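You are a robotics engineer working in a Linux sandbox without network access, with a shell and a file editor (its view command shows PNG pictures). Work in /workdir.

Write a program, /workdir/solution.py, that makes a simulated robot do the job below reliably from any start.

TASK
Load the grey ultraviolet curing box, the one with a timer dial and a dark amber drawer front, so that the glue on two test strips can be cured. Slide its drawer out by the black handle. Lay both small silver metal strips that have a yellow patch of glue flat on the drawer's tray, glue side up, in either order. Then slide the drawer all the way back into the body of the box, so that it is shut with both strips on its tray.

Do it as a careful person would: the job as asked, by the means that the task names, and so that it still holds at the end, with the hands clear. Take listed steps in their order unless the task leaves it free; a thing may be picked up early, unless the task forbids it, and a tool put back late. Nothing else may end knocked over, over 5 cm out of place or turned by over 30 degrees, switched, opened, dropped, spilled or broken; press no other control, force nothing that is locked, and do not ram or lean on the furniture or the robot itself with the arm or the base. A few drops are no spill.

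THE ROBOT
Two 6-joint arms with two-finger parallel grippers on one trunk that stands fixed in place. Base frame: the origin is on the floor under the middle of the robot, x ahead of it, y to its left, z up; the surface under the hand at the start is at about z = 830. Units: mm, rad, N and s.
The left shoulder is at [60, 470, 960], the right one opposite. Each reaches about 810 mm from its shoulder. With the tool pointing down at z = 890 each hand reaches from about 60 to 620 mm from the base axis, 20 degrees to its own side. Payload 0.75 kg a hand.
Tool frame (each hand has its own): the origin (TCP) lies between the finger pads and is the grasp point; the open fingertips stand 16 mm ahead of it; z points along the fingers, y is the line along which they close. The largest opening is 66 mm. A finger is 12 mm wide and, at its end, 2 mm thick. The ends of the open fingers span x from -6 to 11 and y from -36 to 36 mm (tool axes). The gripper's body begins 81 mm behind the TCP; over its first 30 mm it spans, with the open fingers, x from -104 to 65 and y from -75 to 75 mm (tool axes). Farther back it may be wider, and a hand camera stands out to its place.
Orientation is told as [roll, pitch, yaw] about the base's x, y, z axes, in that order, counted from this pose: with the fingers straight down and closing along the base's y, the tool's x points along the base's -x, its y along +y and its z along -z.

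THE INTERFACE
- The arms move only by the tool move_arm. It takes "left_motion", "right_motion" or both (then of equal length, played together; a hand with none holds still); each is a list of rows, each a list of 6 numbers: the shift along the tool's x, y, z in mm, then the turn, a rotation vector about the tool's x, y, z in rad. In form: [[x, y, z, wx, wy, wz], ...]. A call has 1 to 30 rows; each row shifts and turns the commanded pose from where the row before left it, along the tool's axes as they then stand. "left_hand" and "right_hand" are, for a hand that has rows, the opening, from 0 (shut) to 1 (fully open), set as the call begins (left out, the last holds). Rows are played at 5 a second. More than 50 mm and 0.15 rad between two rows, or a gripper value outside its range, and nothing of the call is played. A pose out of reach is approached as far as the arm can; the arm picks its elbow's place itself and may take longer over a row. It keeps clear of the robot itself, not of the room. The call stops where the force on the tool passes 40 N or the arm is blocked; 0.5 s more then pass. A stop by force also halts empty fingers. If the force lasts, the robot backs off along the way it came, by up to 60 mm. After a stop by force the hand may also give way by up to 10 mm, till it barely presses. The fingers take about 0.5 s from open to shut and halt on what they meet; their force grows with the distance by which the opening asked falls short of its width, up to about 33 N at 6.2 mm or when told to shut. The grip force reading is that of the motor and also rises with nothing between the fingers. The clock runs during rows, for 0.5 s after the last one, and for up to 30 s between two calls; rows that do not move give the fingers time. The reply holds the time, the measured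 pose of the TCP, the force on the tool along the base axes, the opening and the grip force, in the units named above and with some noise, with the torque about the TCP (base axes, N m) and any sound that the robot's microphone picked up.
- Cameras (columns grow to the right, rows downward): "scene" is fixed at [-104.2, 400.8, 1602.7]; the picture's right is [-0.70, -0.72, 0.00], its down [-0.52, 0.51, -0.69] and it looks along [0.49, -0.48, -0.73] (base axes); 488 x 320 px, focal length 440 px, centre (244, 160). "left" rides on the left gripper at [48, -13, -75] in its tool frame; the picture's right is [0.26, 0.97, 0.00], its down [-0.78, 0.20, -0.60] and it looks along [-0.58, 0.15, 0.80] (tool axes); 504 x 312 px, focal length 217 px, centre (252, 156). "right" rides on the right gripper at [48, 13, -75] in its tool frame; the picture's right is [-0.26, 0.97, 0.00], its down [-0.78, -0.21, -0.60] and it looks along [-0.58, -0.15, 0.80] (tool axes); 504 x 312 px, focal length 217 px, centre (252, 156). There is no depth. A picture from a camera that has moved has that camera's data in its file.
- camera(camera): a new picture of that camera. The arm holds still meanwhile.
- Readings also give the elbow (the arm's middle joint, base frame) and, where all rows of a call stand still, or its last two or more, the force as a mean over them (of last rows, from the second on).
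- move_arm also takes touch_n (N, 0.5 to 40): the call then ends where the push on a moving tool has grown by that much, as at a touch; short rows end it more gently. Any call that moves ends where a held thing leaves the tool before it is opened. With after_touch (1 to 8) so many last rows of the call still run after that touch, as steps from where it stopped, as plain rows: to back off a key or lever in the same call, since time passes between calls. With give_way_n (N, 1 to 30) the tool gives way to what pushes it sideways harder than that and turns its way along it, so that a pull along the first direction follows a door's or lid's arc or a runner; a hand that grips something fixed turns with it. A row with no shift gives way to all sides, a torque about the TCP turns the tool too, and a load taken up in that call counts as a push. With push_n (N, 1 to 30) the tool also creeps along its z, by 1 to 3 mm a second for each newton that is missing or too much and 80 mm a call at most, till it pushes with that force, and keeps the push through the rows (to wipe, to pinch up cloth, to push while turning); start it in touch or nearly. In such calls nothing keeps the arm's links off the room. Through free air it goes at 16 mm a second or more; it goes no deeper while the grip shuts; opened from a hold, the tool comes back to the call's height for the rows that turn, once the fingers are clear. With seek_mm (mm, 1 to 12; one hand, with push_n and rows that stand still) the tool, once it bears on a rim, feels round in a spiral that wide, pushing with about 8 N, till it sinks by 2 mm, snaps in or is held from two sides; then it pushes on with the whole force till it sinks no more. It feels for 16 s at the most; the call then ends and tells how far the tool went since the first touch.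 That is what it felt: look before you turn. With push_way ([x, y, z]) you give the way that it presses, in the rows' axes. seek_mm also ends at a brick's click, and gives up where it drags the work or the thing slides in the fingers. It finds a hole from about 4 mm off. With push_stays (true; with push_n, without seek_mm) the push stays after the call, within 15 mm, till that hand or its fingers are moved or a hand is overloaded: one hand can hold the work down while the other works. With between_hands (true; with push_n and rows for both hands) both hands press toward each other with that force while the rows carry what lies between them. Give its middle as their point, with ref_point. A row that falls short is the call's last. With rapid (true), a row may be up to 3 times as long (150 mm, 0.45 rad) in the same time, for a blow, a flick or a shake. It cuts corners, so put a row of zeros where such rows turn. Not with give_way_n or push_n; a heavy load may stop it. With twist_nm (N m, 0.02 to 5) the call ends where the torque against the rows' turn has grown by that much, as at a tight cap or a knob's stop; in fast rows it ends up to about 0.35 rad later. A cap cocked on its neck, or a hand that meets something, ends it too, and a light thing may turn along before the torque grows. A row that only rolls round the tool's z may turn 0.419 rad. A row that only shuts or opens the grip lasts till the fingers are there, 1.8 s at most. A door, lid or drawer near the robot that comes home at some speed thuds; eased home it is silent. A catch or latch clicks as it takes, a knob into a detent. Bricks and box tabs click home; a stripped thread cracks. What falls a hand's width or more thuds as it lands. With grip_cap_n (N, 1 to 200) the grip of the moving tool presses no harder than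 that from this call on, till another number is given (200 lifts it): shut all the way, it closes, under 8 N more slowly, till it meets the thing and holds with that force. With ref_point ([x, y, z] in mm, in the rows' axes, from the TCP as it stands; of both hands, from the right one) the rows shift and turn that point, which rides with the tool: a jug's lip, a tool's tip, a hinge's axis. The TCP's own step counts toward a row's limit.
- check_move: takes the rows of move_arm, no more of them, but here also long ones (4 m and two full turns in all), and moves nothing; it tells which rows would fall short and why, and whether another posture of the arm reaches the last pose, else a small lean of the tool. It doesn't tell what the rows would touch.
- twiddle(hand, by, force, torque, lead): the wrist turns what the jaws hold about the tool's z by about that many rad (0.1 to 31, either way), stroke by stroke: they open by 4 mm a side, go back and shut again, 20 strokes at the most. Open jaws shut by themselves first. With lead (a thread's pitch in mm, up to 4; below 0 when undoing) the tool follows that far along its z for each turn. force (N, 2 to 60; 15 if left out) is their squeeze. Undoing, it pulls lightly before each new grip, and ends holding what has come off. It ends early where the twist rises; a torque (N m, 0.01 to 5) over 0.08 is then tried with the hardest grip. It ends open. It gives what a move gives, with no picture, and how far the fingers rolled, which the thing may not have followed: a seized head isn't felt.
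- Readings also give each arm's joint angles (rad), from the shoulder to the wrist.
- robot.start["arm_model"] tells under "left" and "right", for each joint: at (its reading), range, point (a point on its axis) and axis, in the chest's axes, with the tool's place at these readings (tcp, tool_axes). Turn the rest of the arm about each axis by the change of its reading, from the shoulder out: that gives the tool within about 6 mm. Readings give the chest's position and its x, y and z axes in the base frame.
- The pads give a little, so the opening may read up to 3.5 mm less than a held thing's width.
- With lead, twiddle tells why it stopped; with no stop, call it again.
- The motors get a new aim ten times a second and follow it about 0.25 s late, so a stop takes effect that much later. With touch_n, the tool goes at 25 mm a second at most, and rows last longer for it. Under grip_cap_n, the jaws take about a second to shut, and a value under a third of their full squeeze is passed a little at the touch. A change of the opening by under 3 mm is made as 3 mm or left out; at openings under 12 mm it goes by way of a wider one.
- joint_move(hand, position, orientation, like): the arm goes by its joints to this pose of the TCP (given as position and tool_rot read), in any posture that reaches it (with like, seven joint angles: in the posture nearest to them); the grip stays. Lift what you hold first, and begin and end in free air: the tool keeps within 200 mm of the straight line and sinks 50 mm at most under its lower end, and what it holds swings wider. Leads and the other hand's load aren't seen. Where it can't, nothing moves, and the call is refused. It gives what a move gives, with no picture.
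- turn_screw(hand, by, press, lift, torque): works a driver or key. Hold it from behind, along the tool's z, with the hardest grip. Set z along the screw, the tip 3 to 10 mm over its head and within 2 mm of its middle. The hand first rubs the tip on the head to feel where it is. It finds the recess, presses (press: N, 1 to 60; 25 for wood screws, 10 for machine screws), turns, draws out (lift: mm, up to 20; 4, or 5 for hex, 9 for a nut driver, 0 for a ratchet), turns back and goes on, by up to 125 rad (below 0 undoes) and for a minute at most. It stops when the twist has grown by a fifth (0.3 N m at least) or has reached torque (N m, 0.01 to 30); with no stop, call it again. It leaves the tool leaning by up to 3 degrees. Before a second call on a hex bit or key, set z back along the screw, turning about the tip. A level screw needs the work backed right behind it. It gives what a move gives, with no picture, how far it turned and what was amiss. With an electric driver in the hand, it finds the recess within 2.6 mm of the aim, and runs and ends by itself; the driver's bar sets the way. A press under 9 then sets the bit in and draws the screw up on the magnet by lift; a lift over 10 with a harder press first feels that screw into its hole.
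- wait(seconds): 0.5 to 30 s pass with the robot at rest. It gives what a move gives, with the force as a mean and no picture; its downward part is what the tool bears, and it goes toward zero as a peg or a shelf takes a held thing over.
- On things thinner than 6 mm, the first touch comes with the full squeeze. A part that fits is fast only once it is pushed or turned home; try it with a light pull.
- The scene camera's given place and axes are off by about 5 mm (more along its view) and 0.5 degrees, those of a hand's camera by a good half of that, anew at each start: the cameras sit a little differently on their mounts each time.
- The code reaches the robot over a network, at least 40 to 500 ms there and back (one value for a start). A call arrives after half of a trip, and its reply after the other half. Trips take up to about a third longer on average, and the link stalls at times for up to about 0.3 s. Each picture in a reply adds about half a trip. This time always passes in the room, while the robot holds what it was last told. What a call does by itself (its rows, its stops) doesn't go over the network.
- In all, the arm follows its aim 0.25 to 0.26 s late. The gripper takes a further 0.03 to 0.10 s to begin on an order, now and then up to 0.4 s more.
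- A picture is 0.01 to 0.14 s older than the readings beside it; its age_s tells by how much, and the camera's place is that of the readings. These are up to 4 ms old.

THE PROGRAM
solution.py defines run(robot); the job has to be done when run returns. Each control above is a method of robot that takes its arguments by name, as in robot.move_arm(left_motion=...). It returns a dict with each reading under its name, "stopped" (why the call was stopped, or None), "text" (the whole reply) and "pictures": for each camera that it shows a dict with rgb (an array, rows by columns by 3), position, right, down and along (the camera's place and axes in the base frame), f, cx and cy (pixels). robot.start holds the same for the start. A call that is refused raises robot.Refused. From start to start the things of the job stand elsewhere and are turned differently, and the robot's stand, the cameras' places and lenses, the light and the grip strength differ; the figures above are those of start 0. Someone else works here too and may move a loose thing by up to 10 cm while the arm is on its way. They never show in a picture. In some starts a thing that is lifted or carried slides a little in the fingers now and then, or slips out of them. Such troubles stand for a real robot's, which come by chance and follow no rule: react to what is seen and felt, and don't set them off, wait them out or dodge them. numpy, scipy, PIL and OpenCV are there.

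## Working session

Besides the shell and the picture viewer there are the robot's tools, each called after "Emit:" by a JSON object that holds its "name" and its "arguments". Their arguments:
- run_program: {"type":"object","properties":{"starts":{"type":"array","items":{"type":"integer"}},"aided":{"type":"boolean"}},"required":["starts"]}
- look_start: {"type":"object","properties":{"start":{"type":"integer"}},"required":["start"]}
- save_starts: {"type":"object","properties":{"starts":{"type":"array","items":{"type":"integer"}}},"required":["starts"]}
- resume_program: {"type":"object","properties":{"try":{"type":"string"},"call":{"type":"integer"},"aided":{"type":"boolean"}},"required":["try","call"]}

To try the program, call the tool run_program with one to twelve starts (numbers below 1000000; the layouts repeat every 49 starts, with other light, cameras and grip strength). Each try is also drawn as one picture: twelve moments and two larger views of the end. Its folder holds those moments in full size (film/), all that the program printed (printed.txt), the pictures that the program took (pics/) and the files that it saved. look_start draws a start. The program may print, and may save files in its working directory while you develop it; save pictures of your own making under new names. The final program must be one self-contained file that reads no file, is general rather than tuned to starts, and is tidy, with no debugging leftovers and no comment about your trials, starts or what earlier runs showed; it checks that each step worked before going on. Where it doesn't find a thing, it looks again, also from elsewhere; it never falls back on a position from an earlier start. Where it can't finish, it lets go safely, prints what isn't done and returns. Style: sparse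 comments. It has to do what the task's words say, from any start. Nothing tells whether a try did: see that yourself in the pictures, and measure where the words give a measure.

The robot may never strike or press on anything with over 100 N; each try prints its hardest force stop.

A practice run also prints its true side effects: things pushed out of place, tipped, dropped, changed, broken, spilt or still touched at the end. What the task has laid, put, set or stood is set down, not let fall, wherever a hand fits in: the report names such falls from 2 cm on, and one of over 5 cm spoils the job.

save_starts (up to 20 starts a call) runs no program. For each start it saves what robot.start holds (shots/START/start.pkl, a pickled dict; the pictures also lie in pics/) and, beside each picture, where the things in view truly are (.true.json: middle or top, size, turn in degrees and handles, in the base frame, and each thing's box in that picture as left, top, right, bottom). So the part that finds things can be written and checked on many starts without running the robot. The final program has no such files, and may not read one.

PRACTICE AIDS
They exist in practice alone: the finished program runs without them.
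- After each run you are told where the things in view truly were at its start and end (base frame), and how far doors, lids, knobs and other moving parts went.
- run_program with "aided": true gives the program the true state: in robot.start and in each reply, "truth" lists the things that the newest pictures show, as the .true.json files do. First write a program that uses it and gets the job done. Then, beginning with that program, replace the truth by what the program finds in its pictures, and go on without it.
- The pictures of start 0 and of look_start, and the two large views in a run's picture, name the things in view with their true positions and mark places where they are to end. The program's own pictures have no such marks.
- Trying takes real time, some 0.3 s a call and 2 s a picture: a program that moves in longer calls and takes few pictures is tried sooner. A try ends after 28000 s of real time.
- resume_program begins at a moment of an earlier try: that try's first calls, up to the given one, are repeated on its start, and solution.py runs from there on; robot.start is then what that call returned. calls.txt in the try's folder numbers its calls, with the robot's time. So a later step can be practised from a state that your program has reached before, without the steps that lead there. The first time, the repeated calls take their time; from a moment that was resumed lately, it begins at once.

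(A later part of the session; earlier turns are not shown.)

```bash
cd /workdir && cat build.sh && wc -l src/*.py && cat src/00_head.py src/10_arm.py
```

```text
#!/bin/bash
# usage: build.sh [extra files]
cd /workdir; cat src/*.py "$@" > solution.py; cat src/*.py > lib.py
  109 src/00_head.py
  174 src/10_arm.py
  193 src/20_view.py
  141 src/30_box.py
   77 src/40_strip.py
  143 src/50_room.py
  116 src/60_plan.py
  953 total
"""Loads the ultraviolet curing box: drawer out, both glued strips onto its tray, drawer in.

The hands' readings are off by several degrees, so each arm is first calibrated against the
box's front panel. A pose is (x, y, z, azimuth, tilt, spin) of the point between the fingertips.
Units are mm and rad.
"""
import itertools
from dataclasses import dataclass, replace

import cv2
import numpy as np
from scipy.ndimage import map_coordinates
from scipy.optimize import least_squares
from scipy.spatial.transform import Rotation

DEG = np.pi / 180
BENCH_Z = 830.0
TIP = np.array([3.5, 0.0, 16.0])
FULL_OPENING = 66.0

# The curing box, from the middle of the shut drawer's handle; x points into the box.
HANDLE_Z = 890.0
TRAY_Z = 862.0
TRAVEL = 200.0


class Stuck(Exception):
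    """The job cannot go on."""


def wrap(angle):
    return (angle + np.pi) % (2 * np.pi) - np.pi


def turn(angle, i, j):
    angle = np.asarray(angle, float)
    m = np.broadcast_to(np.eye(3), angle.shape + (3, 3)).copy()
    m[..., i, i] = m[..., j, j] = np.cos(angle)
    m[..., j, i] = np.sin(angle)
    m[..., i, j] = -np.sin(angle)
    return m


def rot_z(angle):
    return turn(angle, 0, 1)


def rot_y(angle):
    return turn(angle, 2, 0)


def rot_vec(vector):
    return cv2.Rodrigues(np.asarray(vector, float))[0]


def heading(angle):
    return np.array([np.cos(angle), np.sin(angle), 0.0])


def tool_frame(pose):
    """The TCP and the tool's axes at one pose or many."""
    pose = np.asarray(pose, float)
    axes = rot_z(pose[..., 3]) @ rot_y(np.pi - pose[..., 4]) @ rot_z(pose[..., 5])
    return pose[..., :3] - axes @ TIP, axes


def shifted(pose, offset):
    return pose + np.r_[offset, 0, 0, 0]


def raised(pose, height):
    return shifted(pose, [0, 0, height])


def backed_off(pose, distance):
    return shifted(pose, -distance * tool_frame(pose)[1][:, 2])


def span(a, b):
    """How far the hand moves between poses, with turns counted at its rim."""
    d = np.asarray(b) - np.asarray(a)
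    return np.sqrt((d[..., :3] ** 2).sum(-1) + 200 ** 2 * (d[..., 3:] ** 2).sum(-1))


def between(a, b, step):
    count = max(1, int(np.ceil(span(a, b) / step)))
    return a + np.outer(np.arange(1, count + 1) / count, b - a)


@dataclass
class Place:
    """Where a thing stands on a level surface."""
    x: float
    y: float
    z: float
    yaw: float

    @property
    def origin(self):
        return np.array([self.x, self.y, self.z])

    def to_base(self, points):
        return np.asarray(points, float) @ rot_z(self.yaw).T + self.origin

    def to_own(self, points):
        return (np.asarray(points, float) - self.origin) @ rot_z(self.yaw)

    def pose(self, x, y, z, azimuth, tilt, spin=0.0):
        return np.r_[self.to_base([x, y, z]), self.yaw + azimuth, tilt, spin]


class Arm:
    """One arm's kinematics and calibration, and moves that allow for its joints' friction."""

    JOINTS = [0, 1, 3, 4, 5, 6]
    FRICTION = np.array([[-0.2, 0.17, -0.55, -0.3, -0.4, -0.2], [0.2, 0.8, 0.45, 0.35, 0.3, 0.2]]) * DEG
    SHOULDER_LOAD = 1.14 * DEG / 300

    def __init__(self, robot, name):
        self.robot, self.name, self.reply = robot, name, robot.start
        model = robot.start["arm_model"][name]
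        chest = np.array(robot.start["chest position"])
        points = np.array(model["point"])[self.JOINTS] + chest
        tcp = np.array(model["tcp"]) + chest
        axes = Rotation.from_matrix(np.array(model["tool_axes"]).T).as_matrix()
        self.shoulder = points[1]
        self.lengths = np.linalg.norm(np.diff([points[1], points[2], points[4], tcp], axis=0), axis=1)

        self.command = self.aim = self.inverse(tcp, axes)
        own_axes = self.joint_axes(self.command)[0]
        self.signs = np.sign((own_axes * np.array(model["axis"])[self.JOINTS]).sum(1))
        self.zero = self.command - self.signs * np.array(model["at"])[self.JOINTS]
        ranges = np.array(model["range"])[self.JOINTS]
        self.limits = np.sort(ranges * self.signs[:, None] + self.zero[:, None], axis=1)

        picture = robot.start["pictures"][name]
        self.camera_at = (np.array(picture["position"]) - tcp) @ axes
        self.camera_axes = axes.T @ np.array([picture[k] for k in ("right", "down", "along")]).T
        self.outline_shift = np.zeros(3)
        self.mount = np.zeros(6)
        self.offsets = np.zeros(6)
        self.doubt = np.full(6, 0.3)
        self.spin = 0.0
        self.outline_shift = self.mount[:3] = fit_mount(View(picture, self))
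        self.open_view = View(picture, self)

    def links(self, q):
        """The elbow, the wrist, the TCP and the tool's axes."""
        q = np.moveaxis(np.asarray(q, float), -1, 0)
        upper = rot_z(q[0]) @ rot_y(q[1])
        fore = upper @ rot_y(q[2])
        axes = fore @ rot_z(q[3]) @ rot_y(q[4]) @ rot_z(q[5])
        elbow = self.shoulder + self.lengths[0] * upper[..., 2]
        wrist = elbow + self.lengths[1] * fore[..., 2]
        return elbow, wrist, wrist + self.lengths[2] * axes[..., 2], axes

    def forward(self, q):
        return self.links(q)[2:]

    def inverse(self, tcp, axes):
        """Joint angles with the elbow up; NaN where the wrist is out of reach."""
        a, b, c = self.lengths
        w = tcp - c * axes[..., 2] - self.shoulder
        cosine = ((w ** 2).sum(-1) - a * a - b * b) / (2 * a * b)
        bend = np.arccos(np.where(np.abs(cosine) <= 1, cosine, np.nan))
        waist = np.arctan2(w[..., 1], w[..., 0])
        lean = (np.arctan2(np.hypot(w[..., 0], w[..., 1]), w[..., 2])
                - np.arctan2(b * np.sin(bend), a + b * np.cos(bend)))
        m = np.swapaxes(rot_z(waist) @ rot_y(lean + bend), -1, -2) @ axes
        return np.stack([waist, lean, bend, np.arctan2(m[..., 1, 2], m[..., 0, 2]),
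                         np.arccos(np.clip(m[..., 2, 2], -1, 1)),
                         np.arctan2(m[..., 2, 1], -m[..., 2, 0])], -1)

    def joint_axes(self, q):
        """Each joint's axis and a point on it."""
        elbow, wrist, _, axes = self.links(q)
        side = rot_z(q[0])[:, 1]
        along = (wrist - elbow) / self.lengths[1]
        return (np.array([[0, 0, 1], side, side, along, axes @ rot_z(-q[5])[:, 1], axes[:, 2]]),
                np.array([self.shoulder, self.shoulder, elbow, wrist, wrist, wrist]))

    def solve(self, poses):
        """The joint readings at which the hand truly has these poses."""
        return self.inverse(*tool_frame(poses)) - self.offsets

    def ease(self, q):
        """How far the joints keep from their limits, from a stretched elbow and from a straight wrist."""
        limits = np.minimum(q - self.limits[:, 0], self.limits[:, 1] - q).min(-1) - 5 * DEG
        return np.nan_to_num(np.minimum(limits, np.minimum(q[..., 2] - 17 * DEG, q[..., 4] - 13 * DEG)), nan=-1)

    def bearing(self, point):
        return np.arctan2(point[1] - self.shoulder[1], point[0] - self.shoulder[0])

    @property
    def joints(self):
        return self.signs * np.array(self.reply[self.name + "_joint angles"])[self.JOINTS] + self.zero

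    @property
    def width(self):
        return self.reply[self.name + "_width"]

    @property
    def tip(self):
        tcp, axes = self.forward(self.joints + self.offsets)
        return tcp + axes @ TIP

    @property
    def pose(self):
        axes = self.forward(self.joints + self.offsets)[1] @ rot_z(-self.spin)
        bearing = self.bearing(self.tip)
        azimuth = bearing + wrap(np.arctan2(-axes[0, 1], axes[1, 1]) - bearing)
        return np.r_[self.tip, azimuth, np.arctan2(-axes[2, 0], -axes[2, 2]), self.spin]

    def dead_band(self, q):
        """How far a command must lead each joint to move it down, and to move it up."""
        low, high = self.FRICTION.copy()
        low[1] -= self.SHOULDER_LOAD * np.hypot(*(self.links(q)[1] - self.shoulder)[:2])
        return low, high

    def play(self, commands, opening=None):
        """Plays joint commands as rows and lets the arm come to rest; False if they were cut short."""
        rows = []
        tcp, axes = self.forward(self.command)
        for q in commands:
            goal, goal_axes = self.forward(q)
            twist = Rotation.from_matrix(axes.T @ goal_axes).as_rotvec()
            parts = int(max(np.linalg.norm(goal - tcp) / 48, np.linalg.norm(twist) / 0.14)) + 1
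            for _ in range(parts):
                rows.append((np.r_[(goal - tcp) @ axes, twist] / parts).tolist())
                axes = axes @ rot_vec(twist / parts)
            tcp = goal
        rows += [[0.0] * 6] * 2
        self.command = np.array(commands[-1])
        hand = {} if opening is None else {self.name + "_hand": opening / FULL_OPENING}
        for first in range(0, len(rows), 30):
            self.reply = self.robot.move_arm(**{self.name + "_motion": rows[first:first + 30]}, **hand)
            if self.reply["stopped"]:
                self.command, self.doubt = self.joints, np.full(6, 20.0)
                return False
        return True

    def follow(self, poses, opening=None, free=True):
        """Moves through poses. A free move also shows where the command stands, which a stop leaves in doubt."""
        goals = self.solve(poses)
        if np.isnan(goals).any():
            raise Stuck("a pose is out of reach")
        previous = start = self.joints if free else self.aim
        lead = self.command - previous
        commands = []
        for q in goals:
            low, high = self.dead_band(q)
            lead = np.clip(lead + 6 * (q - previous), low, high)
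            commands.append(q + lead)
            previous = q
        self.aim, self.spin = previous, poses[-1][5]
        if not self.play(commands, opening):
            return False
        if free:
            sliding = (np.abs(previous - start) > 2 * DEG) & ((lead == low) | (lead == high))
            gain = sliding * self.doubt / (self.doubt + 1)
            self.command += gain * (self.joints - previous)
            self.doubt = self.doubt * (1 - gain) + 0.04
        return True

    def settle(self, pose, tolerance=1.5, tries=5):
        """Corrects what friction left of a move; False if the robot stopped it."""
        goal = self.solve(pose)
        low, high = self.dead_band(goal)
        for _ in range(tries):
            error = goal - self.joints
            if np.linalg.norm(self.tip - pose[:3]) < tolerance and np.abs(error[3:]).max() < 0.015:
                break
            lead = self.command - self.joints
            pushed = np.where(error > 0, np.maximum(lead, high - 0.1 * DEG), np.minimum(lead, low + 0.1 * DEG))
            moving = np.abs(error) > np.array([1, 1, 1, 3, 3, 6]) * 0.0014
            if not self.play([np.where(moving, goal + pushed, self.command)]):
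                return False
        self.aim = self.joints
        return True

    def grip(self, opening):
        self.play([self.command] * 2, opening)
        return self.width
```

```bash
cd /workdir && cat src/20_view.py src/30_box.py
```

```text
class View:
    """A picture, its colour maps and where its camera stood."""

    FINGER = np.array([(-4, -3, 17), (12, -3, 17), (-4, 5, 17), (12, 5, 17), (-27, -2, -60),
                       (33, 3, -48), (33, 42, -48), (-27, 42, -64), (33, 42, -64), (33, 3, -64)], float)

    def __init__(self, picture, arm=None):
        self.arm = arm
        self.focal = picture["f"]
        self.centre = np.array([picture["cx"], picture["cy"]]) - 0.5
        self.read_at = np.array(picture["position"], float)
        self.read_axes = np.array([picture[k] for k in ("right", "down", "along")]).T
        self.joints = arm.joints if arm else None
        self.width = arm.width if arm else None
        self.play = np.zeros(6)
        self.panel = None

        rgb = cv2.GaussianBlur(picture["rgb"].astype(np.float32), (0, 0), 0.7)
        lit = rgb[(rgb.min(2) > 30) & (rgb.max(2) < 245)]
        if len(lit) > 1000:
            rgb /= np.median(lit / lit.mean(1, keepdims=True), axis=0)
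        self.rgb = rgb
        red, green, blue = np.moveaxis(rgb, -1, 0)
        total = red + green + blue + 40
        self.maps = {"dark": -0.3 * np.log(total),
                     "light": 0.3 * np.log(total),
                     "yellow": 1.5 * (np.minimum(red, green) - blue) / total,
                     "glue": 1.5 * (np.minimum(red, green) - blue) / total * (green > 0.72 * red) * (green > 60),
                     "red": 1.5 * (red - green) / total,
                     "green": 2 * (green - np.maximum(red, blue)) / total}
        self.hidden = self.finger_mask()

    def finger_mask(self):
        mask = np.zeros(self.rgb.shape[:2], np.uint8)
        for side in (-1, 1) if self.arm else ():
            points = (self.FINGER + [0, self.width / 2, 0]) * [1, side, 1]
            eye = self.arm.camera_at + self.arm.outline_shift, self.arm.camera_axes
            cv2.fillConvexPoly(mask, cv2.convexHull(self.project(points, eye).astype(np.int32)), 1)
        return mask

    def camera(self, offsets=None, mount=None):
        """The camera's true place and axes, by the arm's calibration."""
        if not self.arm:
            return self.read_at, self.read_axes
        offsets = self.arm.offsets + self.play if offsets is None else offsets
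        mount = self.arm.mount if mount is None else mount
        tcps, frames = self.arm.forward([self.joints, self.joints + offsets])
        at = (self.read_at - tcps[0]) @ frames[0] + mount[:3]
        return tcps[1] + frames[1] @ at, frames[1] @ rot_vec(mount[3:]) @ frames[0].T @ self.read_axes

    def project(self, points, eye=None):
        at, axes = eye or self.camera()
        seen = (points - at) @ axes
        return seen[..., :2] / np.maximum(seen[..., 2:], 3) * self.focal + self.centre

    def on_level(self, pixels, z, eye=None):
        """Where pixels' rays meet a level plane; NaN if they don't."""
        at, axes = eye or self.camera()
        flat = (np.asarray(pixels, float) - self.centre) / self.focal
        rays = flat @ axes[:, :2].T + axes[:, 2]
        reach = (z - at[2]) / np.where(np.abs(rays[..., 2:]) > 1e-6, rays[..., 2:], 1e-6)
        return at + rays * np.where(reach > 0, reach, np.nan)

    @staticmethod
    def sample(image, pixels, outside=None):
        where = [pixels[..., 1], pixels[..., 0]]
        if outside is None:
            return map_coordinates(image, where, order=1, mode="nearest")
        return map_coordinates(image, where, order=0, cval=outside)

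    def covered(self, pixels):
        return self.sample(self.hidden, pixels, outside=1) > 0

    def blobs(self, colour, level, least=5):
        """The pixels of each patch of a colour, largest first."""
        mask = (self.maps[colour] > level).astype(np.uint8)
        count, labels, stats, _ = cv2.connectedComponentsWithStats(mask)
        order = sorted(range(1, count), key=lambda i: -stats[i, cv2.CC_STAT_AREA])
        return [np.argwhere(labels == i)[:, ::-1] for i in order[:25] if stats[i, cv2.CC_STAT_AREA] >= least]

    def contrast(self, edges, eye, step, cap, masked=True):
        """How much stronger the edges' colours are a step inside them than a step outside."""
        inner, outer = (self.project(edges.points + k * edges.inward, eye) for k in (step, -step))
        seen = ~(self.covered(inner) | self.covered(outer)) if masked else True
        total = 0.0
        for colour in set(edges.colours):
            own = seen & (edges.colours == colour)
            rise = self.sample(self.maps[colour], inner[own]) - self.sample(self.maps[colour], outer[own])
            total += rise.clip(-cap, cap).sum()
        return total

    def match(self, edges, eye, radius, masked=True, least=0.04):
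        """Finds each model edge along its normal: which were found, where, and the normals."""
        pixels = self.project(edges.points, eye)
        along = self.project(edges.points + edges.along, eye) - pixels
        along /= np.linalg.norm(along, axis=1, keepdims=True) + 1e-9
        normals = along[:, ::-1] * [-1, 1]
        inward = self.project(edges.points + edges.inward, eye) - pixels
        normals *= np.sign((normals * inward).sum(1, keepdims=True))
        steps = np.arange(-radius - 1, radius + 1.01, 0.5)
        lines = pixels[:, None] + normals[:, None] * steps[:, None]
        profile = np.zeros(lines.shape[:2])
        for colour in set(edges.colours):
            own = edges.colours == colour
            for side in (-1, 0, 1):
                profile[own] += self.sample(self.maps[colour], lines[own] + side * along[own, None]) / 3
        rise = profile[:, 4:] - profile[:, :-4]
        if masked:
            covered = self.covered(lines)
            rise[covered[:, 4:] | covered[:, :-4] | self.covered(pixels)[:, None]] = 0
        steps = steps[2:-2]
        best = np.clip(np.argmax(rise * (1 - 0.4 * (steps / radius) ** 2), 1), 1, len(steps) - 2)
        before, peak, after = (rise[np.arange(len(best)), best + k] for k in (-1, 0, 1))
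        fine = np.clip(0.5 * (before - after) / np.minimum(before - 2 * peak + after, -1e-6), -1, 1)
        found = peak > least
        hits = pixels + normals * (steps[best] + 0.5 * fine)[:, None]
        return found, hits[found], normals[found]

    def misfit(self, points, match, eye):
        found, hits, normals = match
        return ((self.project(points[found], eye) - hits) * normals).sum(1)


@dataclass
class Edges:
    """Points on a model's edges, each with its direction, its coloured side and that colour."""
    points: np.ndarray
    along: np.ndarray
    inward: np.ndarray
    colours: np.ndarray

    @classmethod
    def line(cls, a, b, inside, colour, count):
        a, b = np.array(a, float), np.array(b, float)
        points = a + np.outer((np.arange(count) + 1) / (count + 1), b - a)
        along = (b - a) / np.linalg.norm(b - a)
        inward = inside - a - ((inside - a) @ along) * along
        return cls(points, np.tile(along, (count, 1)),
                   np.tile(inward / np.linalg.norm(inward), (count, 1)), np.full(count, colour, object))

    @classmethod
    def join(cls, parts):
        return cls(*(np.concatenate([getattr(p, k) for p in parts])
                     for k in ("points", "along", "inward", "colours")))

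    @classmethod
    def polygon(cls, corners, colour, counts):
        corners = np.array(corners, float)
        return cls.join([cls.line(a, b, corners.mean(0), colour, n) for a, b, n in
                         zip(corners, np.roll(corners, -1, 0), itertools.cycle(counts))])

    def placed(self, place):
        axes = rot_z(place.yaw)
        return Edges(place.to_base(self.points), self.along @ axes.T, self.inward @ axes.T, self.colours)


def robust_fit(residuals, start, scale):
    return least_squares(residuals, start, loss="cauchy", f_scale=scale, x_scale="jac", max_nfev=12).x


def finger_edges(arm, width):
    """The fingers' edges as the hand's camera sees them when they point down, in tool axes."""
    near = np.sign(arm.camera_at[1])
    end = [(8.3, -0.2, 16.3), (-1.2, 0.0, 16.1)]
    parts = []
    for side, first, last in ((near, (17.7, 2.1, -23.2), (-26.0, 6.7, -55.9)),
                              (-near, (16.5, 4.0, -25.5), (-23.3, 6.2, -42.8))):
        corners = (np.array([first, *end, last]) + [0, width / 2, 0]) * [1, side, 1]
        inside = np.array([3.0, side * (width / 2 + 2), -15.0])
        parts += [Edges.line(a, b, inside, "dark", n) for a, b, n in zip(corners, corners[1:], (10, 4, 14))]
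    return Edges.join(parts)


def fit_mount(view):
    """How far a hand's camera sits off its place, from where the open fingers appear."""
    arm = view.arm
    edges = finger_edges(arm, view.width)

    def eye(shift):
        return arm.camera_at + shift, arm.camera_axes

    def refined(shift):
        for radius in (4, 3, 2):
            match = view.match(edges, eye(shift), radius, masked=False, least=0.025)
            shift = robust_fit(lambda s: np.r_[view.misfit(edges.points, match, eye(s)), s / 10], shift, radius / 4)
        return (np.abs(view.misfit(edges.points, match, eye(shift))) < 0.8).sum(), shift

    grid = np.array(list(itertools.product(np.arange(-6, 6.1, 1.5), np.arange(-6, 6.1, 1.5), range(-12, 13, 3))))
    best = sorted(grid @ arm.camera_axes.T, key=lambda s: view.contrast(edges, eye(s), 1.5, 0.06, masked=False))[-8:]
    count, shift = max(map(refined, best), key=lambda fit: fit[0])
    return shift if count >= 36 else np.zeros(3)


def upright(x, y0, y1, z0, z1):
    return [(x, y0, z0), (x, y1, z0), (x, y1, z1), (x, y0, z1)]


def disc(x, y, z, radius):
    return [(x, y + 1.08 * radius * np.cos(a), z + 1.08 * radius * np.sin(a)) for a in np.arange(8) * np.pi / 4]


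START_BUTTON = (34.5, 50.0, 978.0)
POWER_BUTTON = (35.0, 115.0, 978.0)
LABEL = (39.0, -5.0, 1025.0)
PANEL = Edges.join([Edges.polygon(upright(37, 50.5, 129.4, 1012.6, 1037.6), "dark", (10, 4)),
                    Edges.polygon(upright(39, -33.5, 23.5, 1016, 1034), "yellow", (8, 3)),
                    Edges.polygon(upright(35, 106, 124, 969, 987), "red", (2,)),
                    Edges.polygon(disc(*START_BUTTON, 7.6), "green", (1,)),
                    Edges.polygon(disc(35, -100, 1002, 15), "dark", (1,))])
AMBER = Edges.polygon(upright(29.5, -152.8, 152.8, 846.5, 935.3), "red", (24, 9))
FRONT = Edges.join([PANEL, AMBER])

# Spreads: an arm's joint offsets, their change between postures, and its camera's mount.
OFFSET_SPREAD = np.array([0.4, 0.6, 0.6, 2.5, 2.5, 2.5]) * DEG
PLAY_SPREAD = np.array([0.15, 0.15, 0.15, 0.5, 0.5, 0.5]) * DEG
MOUNT_SPREAD = np.array([0.7, 0.7, 1.5, 0.3 * DEG, 0.3 * DEG, 0.3 * DEG])
PIXEL_SPREAD = 0.8


def lock_on(view, edges, eye, radii=(12, 8, 5, 3, 2)):
    """Moves a camera till the edges fit: the edges' match, how many fit, and that camera."""
    def moved(x):
        return eye[0] + x[:3], rot_vec(x[3:]) @ eye[1]

    x = np.zeros(6)
    for radius in radii:
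        match = view.match(edges, moved(x), radius)
        prior = radius / 4 / np.array([10, 10, 10, 0.06, 0.06, 0.06])
        x = robust_fit(lambda v: np.r_[view.misfit(edges.points, match, moved(v)), v * prior], x, radius / 4)
    found, hits, normals = match
    good = np.abs(view.misfit(edges.points, match, moved(x))) < 1
    found[found] = good
    return (found, hits[good], normals[good]), int(good.sum()), moved(x)


def convincing(view, edges, count, eye):
    visible = (~view.covered(view.project(edges.points, eye))).sum()
    return count >= max(45, 0.7 * visible)


def find_box(view):
    """The box's place from its green button and its label or red button, or None."""
    eye = view.camera()
    marks = {colour: [b.mean(0) for b in view.blobs(colour, level)[:8]]
             for colour, level in (("green", 0.12), ("yellow", 0.15), ("red", 0.3))}
    guesses = []
    for green in marks["green"]:
        for colour, point in (("yellow", LABEL), ("red", POWER_BUTTON)):
            for other in marks[colour]:
                def residuals(x):
                    points = Place(x[0], x[1], 0, x[2]).to_base([START_BUTTON, point])
                    miss = view.project(points, (eye[0], rot_vec(x[3:]) @ eye[1])) - [green, other]
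                    return np.r_[miss.ravel() / 1.5, x[2] / 0.2, x[3:] / 0.05]

                ahead = eye[0] + 350 * (eye[1] @ np.r_[(green - view.centre) / view.focal, 1])
                fit = least_squares(residuals, np.r_[ahead[:2], 0, 0, 0, 0], x_scale="jac", max_nfev=30)
                if fit.cost < 12:
                    guesses.append((fit.cost, fit.x))
    for _, x in sorted(guesses, key=lambda g: g[0])[:6]:
        box = Place(x[0], x[1], 0, x[2])
        edges = FRONT.placed(box)
        match, count, locked = lock_on(view, edges, (eye[0], rot_vec(x[3:]) @ eye[1]), (20, 14, 9, 5, 3, 2))
        if count >= 70 and convincing(view, edges, count, locked):
            view.panel = FRONT.points, match
            return box
    return None


def sight_box(view, box, model=FRONT):
    """Matches the box's front in a picture, for the calibration; True if it is there."""
    edges = model.placed(box)
    at, axes = view.camera()
    for tilt in np.vstack([np.zeros(3), np.eye(3), -np.eye(3)]) * 0.06:
        match, count, locked = lock_on(view, edges, (at, rot_vec(tilt) @ axes))
        if convincing(view, edges, count, locked):
            view.panel = model.points, match
            return True
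    return False


def calibrate(box, arms, views):
    """Fits the box's place and both arms' errors to all sightings of the box."""
    views = [v for v in views if v.panel]

    def unpack(x):
        return Place(x[0], x[1], 0, x[2]), x[3:27].reshape(2, 2, 6), x[27:].reshape(-1, 6)

    def residuals(x):
        place, errors, plays = unpack(x)
        parts = [(plays / PLAY_SPREAD).ravel()]
        for arm, (offsets, mount) in zip(arms, errors):
            parts += [offsets / OFFSET_SPREAD, (mount - np.r_[arm.outline_shift, 0, 0, 0]) / MOUNT_SPREAD]
        for view, play in zip(views, plays):
            offsets, mount = errors[arms.index(view.arm)]
            points, match = view.panel
            parts.append(view.misfit(place.to_base(points), match, view.camera(offsets + play, mount)) / PIXEL_SPREAD)
        return np.concatenate(parts)

    start = np.concatenate([[box.x, box.y, box.yaw]] + [np.r_[a.offsets, a.mount] for a in arms]
                           + [v.play for v in views])
    box, errors, plays = unpack(least_squares(residuals, start, x_scale="jac", max_nfev=10).x)
    for arm, (offsets, mount) in zip(arms, errors):
        arm.offsets, arm.mount = offsets, mount
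    for view, play in zip(views, plays):
        view.play = play
    return box


def drawer_place(box, opening):
    return Place(*box.to_base([-opening, 0, 0]), box.yaw)


def drawer_opening(view, box):
    """How far the drawer stands out, from its amber front; None if that is not seen."""
    at, axes = view.camera()

    def eye(x):
        return at + x[1:4], rot_vec(x[4:]) @ axes

    def edges(x):
        return Edges.join([AMBER.placed(drawer_place(box, x[0])), PANEL.placed(box)])

    x = np.zeros(7)
    x[0] = max(np.arange(-9, TRAVEL + 15, 3),
               key=lambda d: view.contrast(AMBER.placed(drawer_place(box, d)), (at, axes), 4, 0.25))
    for radius in (8, 5, 3, 2):
        match = view.match(edges(x), eye(x), radius)
        prior = radius / 2 * np.r_[0, np.full(3, 0.5), np.full(3, 1 / (0.4 * DEG))]
        x = robust_fit(lambda v: np.r_[view.misfit(edges(v).points, match, eye(v)), v * prior], x, radius / 4)
    good = match[0].copy()
    good[good] = np.abs(view.misfit(edges(x).points, match, eye(x))) < 1.5
    return x[0] if good[:len(AMBER.points)].sum() >= 12 else None
```

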